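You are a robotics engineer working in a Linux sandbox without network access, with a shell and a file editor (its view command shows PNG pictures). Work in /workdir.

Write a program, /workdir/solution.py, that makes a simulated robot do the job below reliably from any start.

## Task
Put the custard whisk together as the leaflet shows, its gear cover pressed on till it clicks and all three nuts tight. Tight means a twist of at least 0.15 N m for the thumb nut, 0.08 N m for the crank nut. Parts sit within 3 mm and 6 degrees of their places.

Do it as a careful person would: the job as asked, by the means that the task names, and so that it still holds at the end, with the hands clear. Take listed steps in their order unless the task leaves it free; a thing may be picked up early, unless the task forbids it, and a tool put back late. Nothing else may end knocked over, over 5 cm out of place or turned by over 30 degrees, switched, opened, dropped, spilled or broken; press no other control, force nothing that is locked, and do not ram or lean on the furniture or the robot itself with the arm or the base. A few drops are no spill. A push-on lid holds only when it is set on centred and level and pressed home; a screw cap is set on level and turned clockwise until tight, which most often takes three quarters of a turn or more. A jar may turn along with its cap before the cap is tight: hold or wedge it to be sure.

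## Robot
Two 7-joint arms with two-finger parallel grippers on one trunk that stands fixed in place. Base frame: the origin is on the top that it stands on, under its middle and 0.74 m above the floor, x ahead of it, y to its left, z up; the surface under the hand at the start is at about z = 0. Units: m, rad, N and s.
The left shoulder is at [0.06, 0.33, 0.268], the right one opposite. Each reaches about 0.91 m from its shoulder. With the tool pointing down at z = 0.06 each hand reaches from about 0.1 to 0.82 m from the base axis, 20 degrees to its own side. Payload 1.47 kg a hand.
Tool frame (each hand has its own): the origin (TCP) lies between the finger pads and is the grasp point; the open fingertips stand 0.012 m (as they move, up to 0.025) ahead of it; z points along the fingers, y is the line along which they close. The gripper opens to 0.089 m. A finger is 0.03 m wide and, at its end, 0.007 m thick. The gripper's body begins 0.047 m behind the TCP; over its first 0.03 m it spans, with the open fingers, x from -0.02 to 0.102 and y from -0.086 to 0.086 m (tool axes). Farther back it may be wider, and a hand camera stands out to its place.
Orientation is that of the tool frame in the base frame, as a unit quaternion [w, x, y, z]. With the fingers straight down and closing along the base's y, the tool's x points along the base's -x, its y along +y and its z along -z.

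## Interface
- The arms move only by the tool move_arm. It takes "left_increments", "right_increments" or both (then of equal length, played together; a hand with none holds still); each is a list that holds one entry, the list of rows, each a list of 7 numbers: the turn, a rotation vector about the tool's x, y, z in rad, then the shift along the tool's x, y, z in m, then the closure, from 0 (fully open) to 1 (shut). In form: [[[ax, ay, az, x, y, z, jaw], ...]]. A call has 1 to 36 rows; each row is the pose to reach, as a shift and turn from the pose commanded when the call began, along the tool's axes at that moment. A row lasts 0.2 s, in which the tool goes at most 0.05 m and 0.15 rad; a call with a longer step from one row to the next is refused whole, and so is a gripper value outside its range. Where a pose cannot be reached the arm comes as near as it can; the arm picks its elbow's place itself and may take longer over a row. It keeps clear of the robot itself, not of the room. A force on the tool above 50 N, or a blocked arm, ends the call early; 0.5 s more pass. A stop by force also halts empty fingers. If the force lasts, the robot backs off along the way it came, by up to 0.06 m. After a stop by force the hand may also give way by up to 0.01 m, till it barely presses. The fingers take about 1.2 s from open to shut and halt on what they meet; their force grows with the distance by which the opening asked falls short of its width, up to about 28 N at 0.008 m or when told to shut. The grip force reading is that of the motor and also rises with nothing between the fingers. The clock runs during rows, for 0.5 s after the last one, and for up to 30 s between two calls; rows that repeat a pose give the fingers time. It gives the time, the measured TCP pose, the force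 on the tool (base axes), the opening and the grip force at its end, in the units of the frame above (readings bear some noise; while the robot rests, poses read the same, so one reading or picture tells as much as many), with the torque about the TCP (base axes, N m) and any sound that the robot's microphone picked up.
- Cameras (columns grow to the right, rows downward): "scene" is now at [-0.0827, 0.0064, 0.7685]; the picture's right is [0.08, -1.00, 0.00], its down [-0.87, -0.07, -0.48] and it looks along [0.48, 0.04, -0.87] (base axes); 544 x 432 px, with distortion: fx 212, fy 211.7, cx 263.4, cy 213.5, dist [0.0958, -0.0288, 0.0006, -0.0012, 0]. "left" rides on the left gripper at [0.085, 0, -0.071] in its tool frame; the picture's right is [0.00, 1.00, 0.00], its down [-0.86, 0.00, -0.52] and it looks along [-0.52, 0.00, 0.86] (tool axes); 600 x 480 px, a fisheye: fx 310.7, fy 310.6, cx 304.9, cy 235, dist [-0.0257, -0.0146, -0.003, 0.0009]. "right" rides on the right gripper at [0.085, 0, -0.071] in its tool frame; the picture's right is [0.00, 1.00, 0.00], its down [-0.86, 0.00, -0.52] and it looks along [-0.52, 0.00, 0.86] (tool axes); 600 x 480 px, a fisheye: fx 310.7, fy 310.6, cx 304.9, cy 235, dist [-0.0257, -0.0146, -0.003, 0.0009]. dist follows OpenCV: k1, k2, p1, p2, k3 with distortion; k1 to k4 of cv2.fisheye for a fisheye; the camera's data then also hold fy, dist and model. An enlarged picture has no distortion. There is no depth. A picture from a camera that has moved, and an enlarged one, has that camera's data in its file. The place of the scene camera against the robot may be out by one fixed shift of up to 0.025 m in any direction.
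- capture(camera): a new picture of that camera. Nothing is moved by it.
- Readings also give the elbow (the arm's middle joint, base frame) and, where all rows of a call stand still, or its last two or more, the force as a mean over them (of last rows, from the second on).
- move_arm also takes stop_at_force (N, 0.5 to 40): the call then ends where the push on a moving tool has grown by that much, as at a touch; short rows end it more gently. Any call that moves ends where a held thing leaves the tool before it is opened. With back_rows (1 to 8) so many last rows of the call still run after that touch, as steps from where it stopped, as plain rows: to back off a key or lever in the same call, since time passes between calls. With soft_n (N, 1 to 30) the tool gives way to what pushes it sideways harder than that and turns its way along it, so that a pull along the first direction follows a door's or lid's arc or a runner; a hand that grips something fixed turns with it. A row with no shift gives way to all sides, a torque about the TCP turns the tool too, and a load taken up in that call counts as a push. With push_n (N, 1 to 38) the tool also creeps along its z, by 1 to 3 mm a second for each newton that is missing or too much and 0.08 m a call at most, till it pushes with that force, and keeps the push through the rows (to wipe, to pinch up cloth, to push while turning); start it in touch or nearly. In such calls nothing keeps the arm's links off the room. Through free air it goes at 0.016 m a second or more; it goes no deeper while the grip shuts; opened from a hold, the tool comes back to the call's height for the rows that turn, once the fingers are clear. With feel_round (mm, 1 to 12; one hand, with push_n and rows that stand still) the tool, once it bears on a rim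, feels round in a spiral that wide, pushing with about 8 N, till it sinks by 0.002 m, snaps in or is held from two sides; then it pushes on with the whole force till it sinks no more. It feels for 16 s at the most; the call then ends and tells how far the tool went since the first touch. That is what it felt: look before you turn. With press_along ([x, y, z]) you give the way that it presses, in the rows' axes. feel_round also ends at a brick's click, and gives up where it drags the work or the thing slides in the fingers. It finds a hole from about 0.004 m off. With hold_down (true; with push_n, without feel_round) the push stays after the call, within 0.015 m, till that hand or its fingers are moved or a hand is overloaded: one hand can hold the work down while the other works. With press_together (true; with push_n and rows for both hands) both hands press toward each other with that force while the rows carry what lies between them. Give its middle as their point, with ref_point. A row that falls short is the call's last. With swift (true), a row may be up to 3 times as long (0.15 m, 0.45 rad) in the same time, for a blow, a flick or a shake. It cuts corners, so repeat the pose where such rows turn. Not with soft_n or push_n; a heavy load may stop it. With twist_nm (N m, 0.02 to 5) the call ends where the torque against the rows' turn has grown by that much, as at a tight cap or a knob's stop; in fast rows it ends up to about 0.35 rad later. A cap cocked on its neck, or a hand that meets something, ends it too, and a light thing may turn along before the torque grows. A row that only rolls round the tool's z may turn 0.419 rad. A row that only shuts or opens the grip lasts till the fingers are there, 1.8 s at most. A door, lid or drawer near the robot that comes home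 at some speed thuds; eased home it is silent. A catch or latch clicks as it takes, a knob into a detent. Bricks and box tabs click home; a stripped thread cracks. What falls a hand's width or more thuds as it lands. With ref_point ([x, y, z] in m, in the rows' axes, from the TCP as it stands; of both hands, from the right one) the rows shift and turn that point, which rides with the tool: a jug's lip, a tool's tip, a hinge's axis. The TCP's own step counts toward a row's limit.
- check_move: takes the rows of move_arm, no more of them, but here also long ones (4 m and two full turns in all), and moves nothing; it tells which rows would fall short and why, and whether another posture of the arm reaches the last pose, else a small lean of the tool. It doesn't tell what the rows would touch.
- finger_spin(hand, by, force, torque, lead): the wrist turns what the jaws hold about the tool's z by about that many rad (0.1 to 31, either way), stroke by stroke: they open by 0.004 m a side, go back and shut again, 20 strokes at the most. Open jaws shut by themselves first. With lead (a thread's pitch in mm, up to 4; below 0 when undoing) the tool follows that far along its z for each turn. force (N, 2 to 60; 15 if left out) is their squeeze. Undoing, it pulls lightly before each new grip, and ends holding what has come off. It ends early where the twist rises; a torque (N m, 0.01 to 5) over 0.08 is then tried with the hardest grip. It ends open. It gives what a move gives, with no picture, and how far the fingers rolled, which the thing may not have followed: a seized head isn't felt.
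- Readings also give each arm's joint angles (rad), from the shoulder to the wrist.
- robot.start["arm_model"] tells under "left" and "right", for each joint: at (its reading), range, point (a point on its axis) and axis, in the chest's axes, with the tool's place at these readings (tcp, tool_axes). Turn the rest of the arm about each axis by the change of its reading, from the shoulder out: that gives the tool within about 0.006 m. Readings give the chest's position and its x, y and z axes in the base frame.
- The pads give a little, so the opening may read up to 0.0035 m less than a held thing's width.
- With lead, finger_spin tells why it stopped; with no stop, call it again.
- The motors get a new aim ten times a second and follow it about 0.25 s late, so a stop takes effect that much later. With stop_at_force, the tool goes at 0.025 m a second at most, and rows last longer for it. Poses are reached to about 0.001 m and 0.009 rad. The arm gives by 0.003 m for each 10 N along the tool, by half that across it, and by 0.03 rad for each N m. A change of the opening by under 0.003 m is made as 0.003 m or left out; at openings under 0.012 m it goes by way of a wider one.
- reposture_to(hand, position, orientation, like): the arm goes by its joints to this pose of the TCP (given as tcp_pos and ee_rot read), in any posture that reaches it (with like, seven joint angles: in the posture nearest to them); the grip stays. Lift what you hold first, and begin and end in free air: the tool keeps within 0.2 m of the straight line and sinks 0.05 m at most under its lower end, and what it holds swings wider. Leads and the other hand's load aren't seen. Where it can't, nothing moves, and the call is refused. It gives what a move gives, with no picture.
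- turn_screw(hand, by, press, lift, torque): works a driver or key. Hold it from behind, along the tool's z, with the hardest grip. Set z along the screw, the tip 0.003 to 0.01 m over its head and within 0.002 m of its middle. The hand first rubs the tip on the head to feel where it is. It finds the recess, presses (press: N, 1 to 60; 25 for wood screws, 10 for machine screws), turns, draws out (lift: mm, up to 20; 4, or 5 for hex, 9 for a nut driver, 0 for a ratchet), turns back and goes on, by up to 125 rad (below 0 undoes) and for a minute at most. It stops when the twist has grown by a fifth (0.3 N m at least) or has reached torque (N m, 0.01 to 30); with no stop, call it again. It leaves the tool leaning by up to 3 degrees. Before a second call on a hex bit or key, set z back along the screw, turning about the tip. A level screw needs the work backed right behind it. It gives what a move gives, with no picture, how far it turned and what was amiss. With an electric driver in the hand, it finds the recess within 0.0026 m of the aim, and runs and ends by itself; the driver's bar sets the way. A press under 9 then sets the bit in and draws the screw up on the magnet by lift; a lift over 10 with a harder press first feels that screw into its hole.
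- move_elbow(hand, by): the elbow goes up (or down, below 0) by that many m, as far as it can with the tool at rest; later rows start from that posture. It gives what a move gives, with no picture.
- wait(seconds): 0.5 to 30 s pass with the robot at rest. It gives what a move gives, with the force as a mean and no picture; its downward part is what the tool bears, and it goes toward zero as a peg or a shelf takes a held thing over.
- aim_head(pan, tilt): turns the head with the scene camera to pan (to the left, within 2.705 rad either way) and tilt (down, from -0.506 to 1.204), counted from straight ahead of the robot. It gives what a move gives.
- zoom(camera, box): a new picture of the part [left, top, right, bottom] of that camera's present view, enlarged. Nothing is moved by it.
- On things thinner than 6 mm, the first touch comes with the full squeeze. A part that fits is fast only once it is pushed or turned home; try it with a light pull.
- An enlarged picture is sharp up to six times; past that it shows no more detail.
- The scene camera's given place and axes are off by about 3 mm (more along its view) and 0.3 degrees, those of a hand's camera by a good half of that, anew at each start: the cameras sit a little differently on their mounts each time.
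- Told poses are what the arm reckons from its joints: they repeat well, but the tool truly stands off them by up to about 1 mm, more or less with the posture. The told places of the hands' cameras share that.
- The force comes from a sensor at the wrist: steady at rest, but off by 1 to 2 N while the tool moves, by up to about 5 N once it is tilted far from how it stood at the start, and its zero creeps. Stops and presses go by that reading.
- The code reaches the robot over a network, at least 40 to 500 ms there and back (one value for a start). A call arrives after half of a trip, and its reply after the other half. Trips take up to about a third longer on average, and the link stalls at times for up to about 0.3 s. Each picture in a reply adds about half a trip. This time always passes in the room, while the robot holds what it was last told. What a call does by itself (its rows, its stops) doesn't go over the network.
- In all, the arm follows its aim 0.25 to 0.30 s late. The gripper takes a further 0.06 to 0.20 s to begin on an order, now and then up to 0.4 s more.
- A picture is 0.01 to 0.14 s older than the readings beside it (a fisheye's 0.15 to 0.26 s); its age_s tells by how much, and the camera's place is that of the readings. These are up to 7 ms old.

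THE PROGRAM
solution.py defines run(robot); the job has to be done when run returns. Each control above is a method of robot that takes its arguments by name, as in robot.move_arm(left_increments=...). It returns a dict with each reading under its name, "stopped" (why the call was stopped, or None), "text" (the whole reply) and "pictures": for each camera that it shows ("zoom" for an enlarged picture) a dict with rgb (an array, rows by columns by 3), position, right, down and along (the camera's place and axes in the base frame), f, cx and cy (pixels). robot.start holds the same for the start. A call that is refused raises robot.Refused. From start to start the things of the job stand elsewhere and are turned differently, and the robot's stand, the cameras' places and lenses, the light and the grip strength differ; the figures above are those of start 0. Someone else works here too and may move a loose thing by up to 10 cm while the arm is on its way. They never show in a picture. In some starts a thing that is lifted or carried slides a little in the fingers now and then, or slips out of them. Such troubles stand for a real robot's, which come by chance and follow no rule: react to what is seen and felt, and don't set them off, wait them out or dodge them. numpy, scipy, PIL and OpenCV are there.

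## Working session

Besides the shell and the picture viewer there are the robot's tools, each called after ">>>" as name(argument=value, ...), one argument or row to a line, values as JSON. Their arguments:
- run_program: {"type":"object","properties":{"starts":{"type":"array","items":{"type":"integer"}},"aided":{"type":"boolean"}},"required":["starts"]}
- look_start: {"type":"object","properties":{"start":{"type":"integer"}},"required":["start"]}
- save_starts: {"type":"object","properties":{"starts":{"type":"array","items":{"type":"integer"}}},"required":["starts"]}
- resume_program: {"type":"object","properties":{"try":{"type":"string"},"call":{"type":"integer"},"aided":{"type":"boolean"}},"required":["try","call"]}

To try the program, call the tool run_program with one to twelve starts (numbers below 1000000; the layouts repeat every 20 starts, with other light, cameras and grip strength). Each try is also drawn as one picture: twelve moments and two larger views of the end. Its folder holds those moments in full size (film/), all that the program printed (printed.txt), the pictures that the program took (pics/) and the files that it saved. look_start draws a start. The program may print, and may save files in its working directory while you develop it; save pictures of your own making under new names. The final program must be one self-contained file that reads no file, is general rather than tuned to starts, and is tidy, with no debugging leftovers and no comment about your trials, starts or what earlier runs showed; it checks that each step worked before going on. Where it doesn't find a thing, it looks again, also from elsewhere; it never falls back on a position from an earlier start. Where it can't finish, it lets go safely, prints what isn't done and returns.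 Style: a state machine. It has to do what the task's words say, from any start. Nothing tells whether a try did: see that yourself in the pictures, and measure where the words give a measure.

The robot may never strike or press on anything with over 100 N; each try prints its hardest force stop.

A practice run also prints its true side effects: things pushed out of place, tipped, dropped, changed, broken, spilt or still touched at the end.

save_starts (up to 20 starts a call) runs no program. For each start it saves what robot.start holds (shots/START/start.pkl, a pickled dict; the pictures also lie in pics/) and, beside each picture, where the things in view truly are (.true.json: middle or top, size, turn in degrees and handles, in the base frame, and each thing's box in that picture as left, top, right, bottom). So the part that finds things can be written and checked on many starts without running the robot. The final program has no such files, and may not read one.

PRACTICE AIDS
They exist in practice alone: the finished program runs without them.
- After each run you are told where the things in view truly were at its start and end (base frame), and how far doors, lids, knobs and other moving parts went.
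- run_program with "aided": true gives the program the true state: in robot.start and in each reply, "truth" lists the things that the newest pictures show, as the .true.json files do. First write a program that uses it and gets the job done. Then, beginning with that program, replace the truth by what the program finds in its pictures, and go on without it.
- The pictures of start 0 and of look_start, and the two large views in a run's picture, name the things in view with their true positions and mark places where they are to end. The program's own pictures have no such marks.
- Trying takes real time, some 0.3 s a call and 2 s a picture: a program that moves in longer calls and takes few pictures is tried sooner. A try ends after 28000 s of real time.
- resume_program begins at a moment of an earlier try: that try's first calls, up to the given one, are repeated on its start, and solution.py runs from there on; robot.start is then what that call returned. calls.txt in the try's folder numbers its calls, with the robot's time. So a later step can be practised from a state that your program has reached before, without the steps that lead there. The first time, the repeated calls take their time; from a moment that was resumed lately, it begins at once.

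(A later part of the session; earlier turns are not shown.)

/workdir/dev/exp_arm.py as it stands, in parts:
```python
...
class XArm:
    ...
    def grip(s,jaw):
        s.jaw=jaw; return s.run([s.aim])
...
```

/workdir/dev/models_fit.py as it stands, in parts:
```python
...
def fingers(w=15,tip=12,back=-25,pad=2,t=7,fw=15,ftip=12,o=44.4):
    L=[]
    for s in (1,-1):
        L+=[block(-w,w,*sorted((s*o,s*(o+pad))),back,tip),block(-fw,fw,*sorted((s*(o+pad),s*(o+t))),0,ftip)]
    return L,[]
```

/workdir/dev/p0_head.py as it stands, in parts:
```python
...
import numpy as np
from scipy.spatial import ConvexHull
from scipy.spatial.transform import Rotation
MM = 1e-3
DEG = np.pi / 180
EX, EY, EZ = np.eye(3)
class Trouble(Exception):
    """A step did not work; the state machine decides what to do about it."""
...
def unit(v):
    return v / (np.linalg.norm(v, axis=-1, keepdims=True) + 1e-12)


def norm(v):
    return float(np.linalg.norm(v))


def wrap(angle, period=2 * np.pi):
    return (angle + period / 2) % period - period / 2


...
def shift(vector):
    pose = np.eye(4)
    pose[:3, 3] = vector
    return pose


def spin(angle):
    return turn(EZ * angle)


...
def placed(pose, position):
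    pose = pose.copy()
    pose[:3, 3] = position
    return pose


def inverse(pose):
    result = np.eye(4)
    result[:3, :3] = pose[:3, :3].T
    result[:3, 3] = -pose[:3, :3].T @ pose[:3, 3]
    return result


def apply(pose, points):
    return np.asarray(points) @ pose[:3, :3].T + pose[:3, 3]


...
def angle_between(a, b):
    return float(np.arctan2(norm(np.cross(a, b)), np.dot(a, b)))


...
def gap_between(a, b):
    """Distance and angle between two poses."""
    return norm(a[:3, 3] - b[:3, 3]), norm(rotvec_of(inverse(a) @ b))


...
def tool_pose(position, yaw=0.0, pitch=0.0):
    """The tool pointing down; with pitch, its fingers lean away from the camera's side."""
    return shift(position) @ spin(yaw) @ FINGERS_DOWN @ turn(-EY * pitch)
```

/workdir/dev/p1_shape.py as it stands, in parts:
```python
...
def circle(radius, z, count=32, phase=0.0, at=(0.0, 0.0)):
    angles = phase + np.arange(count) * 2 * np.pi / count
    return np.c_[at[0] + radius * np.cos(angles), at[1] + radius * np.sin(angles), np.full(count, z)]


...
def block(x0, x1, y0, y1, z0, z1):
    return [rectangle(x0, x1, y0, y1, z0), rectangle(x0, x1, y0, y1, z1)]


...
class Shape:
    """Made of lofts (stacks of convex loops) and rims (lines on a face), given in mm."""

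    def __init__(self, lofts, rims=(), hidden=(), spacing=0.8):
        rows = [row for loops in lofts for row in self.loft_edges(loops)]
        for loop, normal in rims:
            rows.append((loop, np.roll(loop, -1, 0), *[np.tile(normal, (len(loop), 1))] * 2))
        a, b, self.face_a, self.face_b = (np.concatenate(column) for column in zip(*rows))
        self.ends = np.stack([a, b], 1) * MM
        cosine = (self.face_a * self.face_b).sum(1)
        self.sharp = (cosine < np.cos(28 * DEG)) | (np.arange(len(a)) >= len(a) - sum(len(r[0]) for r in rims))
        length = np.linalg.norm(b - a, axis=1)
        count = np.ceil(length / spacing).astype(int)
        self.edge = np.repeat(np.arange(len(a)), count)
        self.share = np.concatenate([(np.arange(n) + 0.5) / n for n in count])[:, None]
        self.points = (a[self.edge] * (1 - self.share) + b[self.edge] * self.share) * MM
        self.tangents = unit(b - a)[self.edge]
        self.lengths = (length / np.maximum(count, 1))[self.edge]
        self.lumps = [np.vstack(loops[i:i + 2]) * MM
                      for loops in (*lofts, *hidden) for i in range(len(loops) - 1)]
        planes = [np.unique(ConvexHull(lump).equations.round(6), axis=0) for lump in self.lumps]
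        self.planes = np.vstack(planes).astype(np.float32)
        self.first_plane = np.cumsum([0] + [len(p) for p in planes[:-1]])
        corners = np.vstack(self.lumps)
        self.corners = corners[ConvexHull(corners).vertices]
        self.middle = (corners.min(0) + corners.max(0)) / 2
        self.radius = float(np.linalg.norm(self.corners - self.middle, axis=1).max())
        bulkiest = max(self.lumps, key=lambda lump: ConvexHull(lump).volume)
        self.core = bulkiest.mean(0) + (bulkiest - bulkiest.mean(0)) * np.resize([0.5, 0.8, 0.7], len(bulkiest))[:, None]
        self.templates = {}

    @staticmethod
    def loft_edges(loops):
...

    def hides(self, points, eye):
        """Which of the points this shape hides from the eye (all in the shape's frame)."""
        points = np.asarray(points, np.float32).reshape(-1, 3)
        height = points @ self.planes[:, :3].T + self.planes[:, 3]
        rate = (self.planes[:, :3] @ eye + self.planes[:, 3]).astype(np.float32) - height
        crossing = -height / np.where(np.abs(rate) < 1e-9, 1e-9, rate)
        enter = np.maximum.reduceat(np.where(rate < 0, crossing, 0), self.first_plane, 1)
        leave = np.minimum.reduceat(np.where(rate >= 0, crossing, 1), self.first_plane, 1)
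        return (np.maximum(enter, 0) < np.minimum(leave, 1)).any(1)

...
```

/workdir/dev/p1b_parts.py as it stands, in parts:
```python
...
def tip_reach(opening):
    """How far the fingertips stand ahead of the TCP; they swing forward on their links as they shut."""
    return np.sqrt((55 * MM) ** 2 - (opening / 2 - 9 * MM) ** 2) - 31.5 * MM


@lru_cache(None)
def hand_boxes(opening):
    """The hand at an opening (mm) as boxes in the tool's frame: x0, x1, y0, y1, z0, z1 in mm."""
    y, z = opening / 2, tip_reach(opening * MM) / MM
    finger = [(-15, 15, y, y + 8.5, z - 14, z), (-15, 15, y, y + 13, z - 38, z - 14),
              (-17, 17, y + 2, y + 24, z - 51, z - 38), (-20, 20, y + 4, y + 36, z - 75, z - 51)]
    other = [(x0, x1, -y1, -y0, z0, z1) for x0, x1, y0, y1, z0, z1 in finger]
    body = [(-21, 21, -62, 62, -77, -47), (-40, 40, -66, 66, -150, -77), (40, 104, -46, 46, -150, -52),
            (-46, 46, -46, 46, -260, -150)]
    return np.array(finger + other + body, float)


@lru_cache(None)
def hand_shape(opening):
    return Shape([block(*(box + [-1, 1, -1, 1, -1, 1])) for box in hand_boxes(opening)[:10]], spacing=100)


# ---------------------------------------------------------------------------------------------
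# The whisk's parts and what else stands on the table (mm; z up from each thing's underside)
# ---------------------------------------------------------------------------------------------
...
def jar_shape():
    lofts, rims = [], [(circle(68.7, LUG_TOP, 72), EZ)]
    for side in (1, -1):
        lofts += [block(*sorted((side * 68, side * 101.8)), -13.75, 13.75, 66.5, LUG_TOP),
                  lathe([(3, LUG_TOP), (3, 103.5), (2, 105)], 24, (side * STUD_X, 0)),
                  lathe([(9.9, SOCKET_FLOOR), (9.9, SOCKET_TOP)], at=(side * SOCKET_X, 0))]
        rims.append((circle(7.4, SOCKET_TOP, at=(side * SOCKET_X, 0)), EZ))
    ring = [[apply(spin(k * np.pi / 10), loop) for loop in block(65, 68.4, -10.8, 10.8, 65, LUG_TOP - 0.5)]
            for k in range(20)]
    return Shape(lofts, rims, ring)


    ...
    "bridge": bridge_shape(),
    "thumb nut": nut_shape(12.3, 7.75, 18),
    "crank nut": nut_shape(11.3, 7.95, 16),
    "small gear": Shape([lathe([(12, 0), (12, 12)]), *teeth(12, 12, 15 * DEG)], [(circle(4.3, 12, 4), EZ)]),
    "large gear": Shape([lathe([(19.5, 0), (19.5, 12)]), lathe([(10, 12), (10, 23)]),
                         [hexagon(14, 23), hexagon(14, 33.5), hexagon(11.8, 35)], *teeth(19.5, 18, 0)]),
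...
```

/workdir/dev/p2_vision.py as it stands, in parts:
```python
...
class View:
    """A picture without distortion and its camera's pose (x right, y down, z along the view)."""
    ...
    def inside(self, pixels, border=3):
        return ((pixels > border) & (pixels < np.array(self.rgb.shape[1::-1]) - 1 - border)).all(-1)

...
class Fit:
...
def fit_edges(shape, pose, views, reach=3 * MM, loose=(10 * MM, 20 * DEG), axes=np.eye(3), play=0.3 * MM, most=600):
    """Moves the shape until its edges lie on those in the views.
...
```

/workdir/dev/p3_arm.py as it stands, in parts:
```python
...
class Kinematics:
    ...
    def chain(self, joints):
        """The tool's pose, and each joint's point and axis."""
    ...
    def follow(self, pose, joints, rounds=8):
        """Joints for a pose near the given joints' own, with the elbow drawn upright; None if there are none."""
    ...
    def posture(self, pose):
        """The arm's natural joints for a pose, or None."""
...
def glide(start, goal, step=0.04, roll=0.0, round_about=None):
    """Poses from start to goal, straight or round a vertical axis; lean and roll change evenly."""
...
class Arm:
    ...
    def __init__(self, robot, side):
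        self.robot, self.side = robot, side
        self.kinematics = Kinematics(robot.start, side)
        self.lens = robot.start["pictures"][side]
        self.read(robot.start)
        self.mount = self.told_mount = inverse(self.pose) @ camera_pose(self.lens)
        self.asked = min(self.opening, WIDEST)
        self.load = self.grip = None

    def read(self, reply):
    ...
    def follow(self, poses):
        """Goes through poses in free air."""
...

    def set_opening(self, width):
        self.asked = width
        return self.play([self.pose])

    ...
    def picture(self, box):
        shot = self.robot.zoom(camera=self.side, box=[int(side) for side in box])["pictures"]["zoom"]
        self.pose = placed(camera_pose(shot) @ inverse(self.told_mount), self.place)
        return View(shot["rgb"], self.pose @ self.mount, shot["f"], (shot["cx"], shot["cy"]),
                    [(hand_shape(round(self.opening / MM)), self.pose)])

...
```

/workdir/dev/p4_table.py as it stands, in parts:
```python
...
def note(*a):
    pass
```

```bash
cd /workdir/dev && python3 - <<'E'
import re
def sub(f,a,b,c=1):
    s=open(f).read(); assert a in s,(f,a); open(f,'w').write(s.replace(a,b,c))
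# Shape: skin, depth, joined
sub('p1_shape.py','''        self.templates = {}

    @staticmethod''','''        outline = np.vstack([self.points, corners, np.reshape(walls, (-1, 3)) * MM])
        self.skin = outline[np.unique(np.rint(outline / (3 * MM)), axis=0, return_index=True)[1]]
        self.templates = {}

    @staticmethod''')
sub('p1_shape.py','hidden=(), spacing=0.8):','hidden=(), spacing=0.8, walls=()):')
sub('p1_shape.py','''        rows = [row for loops in lofts''','''        self.recipe = lofts, rims, hidden
        rows = [row for loops in lofts''')
sub('p1_shape.py','''    def hides(self, points, eye):''','''    def distance(self, points):
        """About how near the nearest of the points comes to the shape; below zero, it is inside."""
        height = np.asarray(points, np.float32) @ self.planes[:, :3].T + self.planes[:, 3]
        return float(np.maximum.reduceat(height, self.first_plane, 1).min())

    def hides(self, points, eye):''')
s=open('p1_shape.py').read().rstrip('\n')+'''


def joined(parts):
    """One shape of several, each at its pose."""
    lofts, rims, hidden = [], [], []
    for shape, pose in parts:
        pose = placed(pose, pose[:3, 3] / MM)
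        lofts += [[apply(pose, loop) for loop in loops] for loops in shape.recipe[0]]
        rims += [(apply(pose, loop), pose[:3, :3] @ normal) for loop, normal in shape.recipe[1]]
        hidden += [[apply(pose, loop) for loop in loops] for loops in shape.recipe[2]]
    return Shape(lofts, rims, hidden)


'''
open('p1_shape.py','w').write(s)
sub('p1b_parts.py','return Shape(lofts, rims, ring)','return Shape(lofts, rims, ring, walls=[circle(68.5, z, 72) for z in (2, 18, 34, 50)])')
sub('p1b_parts.py','''@lru_cache(None)
def hand_shape(opening):
    return Shape([block(*(box + [-1, 1, -1, 1, -1, 1])) for box in hand_boxes(opening)[:10]], spacing=100)
''','''@lru_cache(None)
def hand_points(opening):
    low, high = hand_boxes(opening)[:, None, ::2], hand_boxes(opening)[:, None, 1::2]
    return (low + (high - low) * np.array(list(itertools.product((0, 0.5, 1), repeat=3)))).reshape(-1, 3) * MM


@lru_cache(None)
def hand_shape(opening):
    return Shape([block(*(box + [-1, 1, -1, 1, -1, 1])) for box in hand_boxes(opening)[:10]], spacing=100)


def finger_outline():
    """The open fingers' outline as the hand's camera sees it."""
    lines = [((-13.56, 44.4, -22), (-13.56, 44.49, 9)), ((-12, 44.4, 9.57), (12, 44.4, 9.71)),
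             ((15, 52.47, -3), (15, 52.43, 9)), ((15, 47.5, 10.37), (15, 50.5, 10.37)),
             ((15, 53.42, -23), (15, 53.37, -8))]
    rims = [(np.array(line) * [1, side, 1], unit(EX - EZ)) for line in lines for side in (1, -1)]
    return Shape([], rims, [block(-1, 1, -1, 1, 20, 22)], spacing=0.3)
''')
sub('p3_arm.py','''        self.load = self.grip = None
''','''        self.white = self.load = self.grip = None
''')
sub('p3_arm.py','''[(hand_shape(round(self.opening / MM)), self.pose)])''','''[(hand_shape(round(self.opening / MM)), self.pose)], self.white)''')
sub('p3_arm.py','''    def set_opening(self, width):''','''    def settle(self, pose, within=0.25 * MM):
        """Goes to a pose close by, and then takes out what the joints' play leaves over."""
        self.follow(glide(self.pose, pose, 0.02) + [pose])
        for _ in range(3):
            distance, angle = gap_between(self.pose, pose)
            if distance < within and angle < 0.4 * DEG:
                break
            self.follow([pose, pose])

    def set_opening(self, width):''')
s=open('p3_arm.py').read().rstrip('\n')+'''

    def calibrate(self):
        """Finds how the camera really sits on the hand, by the outline of the open fingers."""
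        views = []
        for box in ([110, 270, 230, 410], [385, 270, 505, 410]):
            view = self.picture(box)
            grey = cv2.GaussianBlur(view.rgb, (0, 0), 1).max(2)
            dark, light = np.percentile(grey, (20, 70))
            outline = np.interp(grey, (0.65 * dark + 0.35 * light, 0.35 * dark + 0.65 * light + 1), (0, 200))
            views.append(View(np.dstack([outline] * 3), view.camera, view.focal, view.centre))
        pose = self.pose
        for reach in (6 * MM, 1.5 * MM):
            fit = fit_edges(finger_outline(), pose, views, reach, (4 * MM, 0.15 * DEG), play=0.01 * MM)
            pose = fit.pose
        note("fingers", Fit(inverse(self.pose) @ pose, fit.scores, fit.lengths, fit.slips))
        if fit.scores.min() < 0.35:
            return False
        self.mount = inverse(pose) @ self.pose @ self.mount
        return True


'''
open('p3_arm.py','w').write(s)
E
cat > p5_plan.py <<'E'
# ---------------------------------------------------------------------------------------------
# Room for the hand, and ways through it
# ---------------------------------------------------------------------------------------------

def clearance(things, pose, opening, load=None):
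    """How near the hand, and points that ride with it, come to the table and these things (up to 30 mm)."""
    opening = round(opening / MM)
    boxes = hand_boxes(opening) * MM
    points = apply(pose, hand_points(opening) if load is None else np.vstack([hand_points(opening), load]))
    least = min(30 * MM, points[:, 2].min())
    for thing in things:
        shape, local = thing.shape, inverse(thing.pose)
        if norm(thing.middle - pose[:3, 3] + 0.08 * pose[:3, 2]) > shape.radius + 0.24:
            continue
        skin = apply(inverse(pose) @ thing.pose, shape.skin)
        skin = skin[(np.abs(skin - [0.03, 0, -0.11]) < [0.11, 0.115, 0.17]).all(1), None]
        if len(skin):
            beyond = np.maximum(boxes[:, ::2] - skin, skin - boxes[:, 1::2])
            least = min(least, (np.linalg.norm(np.maximum(beyond, 0), axis=2) + np.minimum(beyond.max(2), 0)).min())
        near = points[np.linalg.norm(points - thing.middle, axis=1) < shape.radius + 20 * MM]
        if len(near):
            least = min(least, shape.distance(apply(local, near)))
    return float(least)


def arm_clearance(things, arm, joints):
    """How near the wrist and forearm come to the table and the tall things on it."""
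    points = arm.kinematics.chain(joints)[1]
    spine = np.vstack([np.linspace(points[3], points[5], 5), points[6] + points[5] - points[6:7] / 2 - points[5] / 2])
    least = spine[:, 2].min()
    for thing in things:
        if thing.kind in ("leaflet", "wall", "jar", "beater"):
            least = min(least, thing.shape.distance(apply(inverse(thing.pose), spine)))
    return least - 0.06


def strain(things, arm, pose):
    """How awkward a pose is for the arm; infinite where it cannot take it."""
    joints = arm.kinematics.posture(pose)
    margin = arm.kinematics.margin(joints)
    if margin < 0.07 or arm_clearance(things, arm, joints) < 10 * MM:
        return np.inf
    return 0.12 / margin + 0.15 / max(abs(joints[5]), 0.05)


def backed(pose, distance):
    return pose @ shift(-EZ * distance)


def raised(pose, height):
    return shift(EZ * height) @ pose


def ways(arm, goal, load):
    """Paths to the goal: direct if it is close by, else over the top, rolling the wrist either way round."""
    start, shoulder = arm.pose, arm.kinematics.shoulder
    if norm((goal - start)[:2, 3]) < 0.09 and gap_between(start, goal)[1] < 50 * DEG:
        yield glide(start, goal, 0.03)
    points = hand_points(30) if load is None else np.vstack([hand_points(30), load])
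    for floor in (0.125, 0.18, 0.23):
        first, last = (raised(pose, max(0.0, floor - apply(pose, points)[:, 2].min())) for pose in (start, goal))
        hub = shoulder + 0.3 * unit(((first + last)[:3, 3] / 2 - shoulder) * [1, 1, 0])
        hub[2] = max(first[2, 3], last[2, 3])
        for roll in (0, 3.8, -3.8):
            for middle in (glide(first, last, roll=roll), glide(first, last, roll=roll, round_about=shoulder),
                           glide(first, placed(first, hub)) + glide(placed(first, hub), placed(last, hub), roll=roll)
                           + glide(placed(last, hub), last)):
                yield glide(start, first, 0.03) + middle + glide(last, goal, 0.03)


def tightness(things, arm, path):
    """How far the joints come within reach of their limits along a path, in sum."""
    joints, total = arm.joints, 0.0
    for pose in path[::-2][::-1]:
        joints = arm.kinematics.follow(pose, joints, 5)
        if joints is None or arm_clearance(things, arm, joints) < 0:
            return np.inf
        total += max(0.0, 0.12 - arm.kinematics.margin(joints))
    return total if arm.kinematics.margin(joints) > -0.05 else np.inf


def travel(table, arm, goal):
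    """Takes the hand and its load to a pose by the first path that is clear."""
    things = [thing for thing in table.things if thing is not arm.load]
    load = apply(arm.grip, arm.load.shape.skin[::3]) if arm.load else None
    opening = max(arm.opening, arm.asked)
    least = min(15 * MM, *(clearance(things, pose, opening, load) - 2 * MM for pose in (arm.pose, goal)))
    doubtful = []
    for path in ways(arm, goal, load):
        if all(clearance(things, pose, opening, load) > least for pose in path):
            tight = tightness(things, arm, path)
            if tight == 0:
                return arm.follow(path + [goal])
            if tight < np.inf:
                doubtful.append((tight, path))
    for _, path in sorted(doubtful, key=lambda item: item[0])[:4]:
        rows = path[::-(len(path) // 30 + 1)][::-1]
        if "fall short" not in arm.robot.check_move(**arm.rows(rows))["text"]:
            return arm.follow(path + [goal])
    raise Trouble(f"the {arm.side} arm has no clear way")


# ---------------------------------------------------------------------------------------------
# Choosing how to take hold of a part
# ---------------------------------------------------------------------------------------------

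@dataclass
class Pinch:
    """Where the pads may close on a part: they touch it along an upright line (mm), a width apart."""
    low: float
    high: float
    width: float
    yaws: range = None
    fits: tuple = (0,)
    x: float = 0.0


PINCHES = {
    "beater": [Pinch(73, 92, 7.9, fits=(0, 10, 20, 30, 40, 50, 60, 70))],
    "bridge": [Pinch(1.5, 10, 58, range(0, 360, 180))],
    "thumb nut": [Pinch(5, 18, 24.6)],
    "crank nut": [Pinch(5, 16, 22.6)],
    "small gear": [Pinch(2, 11, 33.2, range(0, 360, 30))],
    "large gear": [Pinch(23.5, 34, 14, range(0, 360, 60)), Pinch(14, 23, 20, fits=())],
    "cover": [Pinch(7, 25, 58, range(0, 360, 180))],
    "crank": [Pinch(2, 12, 24.2, range(0, 360, 180)), Pinch(18, 36, 20.8, range(0, 360, 90), (), 54)],
}


@dataclass
class Grasp:
    """The tool's pose in the part's frame, its pitch against the part's axis, and how wide it opens first."""
    pose: np.ndarray
    pitch: float
    width: float
    opening: float
    cost: float


def grasps(table, thing, fitting):
    """The ways in which the hand has room to take a part as it lies; with fitting, those fit to mount it."""
    others = [other for other in table.things if other is not thing]
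    up = thing.pose[2, :3]
    for pinch in PINCHES[thing.kind]:
        yaws = np.radians(pinch.yaws) if pinch.yaws else np.arctan2(up[1], up[0]) + np.arange(24) * 15 * DEG
        pitches = {sign * pitch for pitch in (pinch.fits if fitting else range(0, 181, 10)) for sign in (1, -1)}
        line = np.linspace([pinch.x, 0, pinch.low], [pinch.x, 0, pinch.high], 12) * MM
        width = pinch.width * MM
        for yaw, pitch in itertools.product(yaws, np.radians(sorted(pitches))):
            aim = tool_pose(line.mean(0), yaw, pitch)
            world = thing.pose @ aim
            lean, slope = angle_between(world[:3, 2], -EZ), abs(np.arcsin(world[2, 1]))
            if lean > 52 * DEG or slope > (8 * DEG if pitch and pinch.yaws is None else 30 * DEG):
                continue
            deepest = (pinch.high - pinch.low) / 2 * abs(np.cos(pitch)) + 5 * abs(np.sin(pitch))
            for depth in np.arange(deepest, -4, -1.0) * MM:
                pose = backed(aim, tip_reach(width) - depth)
                x, _, z = apply(inverse(pose), line).T
                contact = np.mean((np.abs(x) < 13 * MM) & (z < tip_reach(width) - 1.5 * MM))
                if contact < 0.45:
                    break
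                if clearance(others, thing.pose @ pose, width) > 1.2 * MM:
                    grasp = widened(others, thing, Grasp(pose, pitch, width, 0, lean + 2 * slope + 1.5 * (1 - contact)))
                    if grasp:
                        yield grasp
                    break


def widened(others, thing, grasp):
    """The grasp with as wide an opening as there is room for on the way in, or None."""
    pose = thing.pose @ grasp.pose
    for spare in (18 * MM, 12 * MM, 7 * MM):
        opening = grasp.width + spare
        beside = min(clearance([other for other in others if other.kind != "board"], backed(pose, back) @ shift(-EZ * 5 * MM), opening)
                     for back in (0, 0.015, 0.03))
        if beside > 3 * MM and clearance([*others, thing], pose, opening) > 0.8 * MM:
            grasp.opening = opening
            grasp.cost += 30 * (18 * MM - spare) + 4 * MM / beside
            return grasp
    return None


@dataclass
class Transfer:
    """Which arm takes a part, how, and the part's pose where it is let go (if that is on the table)."""
    arm: Arm
    grasp: Grasp
    rest: np.ndarray = None


def picks(table, arms, thing, fitting):
    """Arms and grasps that reach a part, best first."""
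    options = []
    for grasp in sorted(grasps(table, thing, fitting), key=lambda grasp: grasp.cost)[:120]:
        pose = thing.pose @ grasp.pose
        for arm in arms:
            distance = norm((pose[:3, 3] - arm.kinematics.shoulder)[:2])
            if distance < 0.68:
                cost = max(strain(table.things, arm, backed(pose, back)) for back in (0, STANDOFF))
                options.append((grasp.cost + cost + 2 * distance, arm, grasp))
    return [option for option in sorted(options, key=lambda option: option[0]) if option[0] < np.inf]


STANDOFF = 40 * MM


def free_spots(table, thing, arm):
    """Flat places to put a part down, with the most room round them first."""
    others = [other for other in table.things if other is not thing and other.kind not in ("board", "wall")]
    outline = cKDTree(np.vstack([apply(other.pose, other.shape.skin) for other in others])[:, :2])
    spots = []
    for x, y in itertools.product(np.arange(0.16, table.all("leaflet")[0].pose[0, 3], 0.02), np.arange(-0.46, 0.55, 0.02)):
        spot = np.array([x, y, 0.0])
        room = outline.query(spot[:2])[0] - thing.shape.radius
        distance = norm((spot - arm.kinematics.shoulder)[:2])
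        if room > 35 * MM and 0.27 < distance < 0.52 and norm(spot[:2] - table.all("jar")[0].pose[:2, 3]) > 0.1:
            floors = {table.floor(spot + point) for point in circle(thing.shape.radius + 15 * MM, 0, 8)}
            if len(floors) == 1:
                spots.append((min(room, 0.09) - 0.08 * norm(spot - thing.middle), spot + EZ * floors.pop()))
    chosen = []
    for _, spot in sorted(spots, key=lambda item: -item[0]):
        if len(chosen) < 4 and all(norm(spot - other) > 0.07 for other in chosen):
            chosen.append(spot)
    return chosen


def put_downs(thing, grip, spot, tilts):
    """Poses of the tool that leave a held part at a spot, tilted by one of these angles, with their costs."""
    axis = grip[:3, 2]
    upright = np.arctan2(axis[0], -axis[2])
    corners = apply(grip, thing.shape.corners)
    for tilt, short in itertools.product(tilts, (0, 8 * DEG, 16 * DEG) if "nut" in thing.kind else (0,)):
        pitch = wrap(upright + tilt)
        pitch -= np.sign(pitch) * min(short, abs(pitch))
        level = tool_pose(-EZ * 0, 0, pitch)
        lowest = apply(level, corners)[:, 2].min()
        drop = max(0.0, lowest + 1.2 * MM - apply(level, hand_points(25))[:, 2].min())
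        if abs(pitch) < 67 * DEG and drop < 4 * MM:
            middle = apply(level @ grip, thing.shape.middle)
            level = shift([-middle[0], -middle[1], drop - lowest]) @ level
            for yaw in np.arange(12) * 30 * DEG:
                yield 1.5 * abs(pitch) + 2 * short + drop / (5 * MM), shift(spot) @ spin(yaw) @ level


def plan_put_down(table, arm, thing, grip, opening, tilts, spots):
    """The cost and the tool's pose of the best way to put a part down, or None."""
    others = [other for other in table.things if other is not thing]
    beside = [other for other in others if other.kind != "board"]
    for spot in spots:
        options = []
        for cost, pose in sorted(put_downs(thing, grip, spot, tilts), key=lambda item: item[0])[:24]:
            room = clearance(beside, raised(pose, 12 * MM), opening, apply(grip, thing.shape.corners))
            if room > 10 * MM and clearance(others, pose, opening) > 0.5 * MM:
                options.append((cost + max(strain(others, arm, pose), strain(others, arm, backed(pose, STANDOFF))), pose))
        best = min(options, key=lambda item: item[0], default=(np.inf, None))
        if best[0] < np.inf:
            return best
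    return None


E
sed -i 's/from scipy.spatial import ConvexHull/from scipy.spatial import ConvexHull, cKDTree/' p0_head.py
```

```text
(no output)
```

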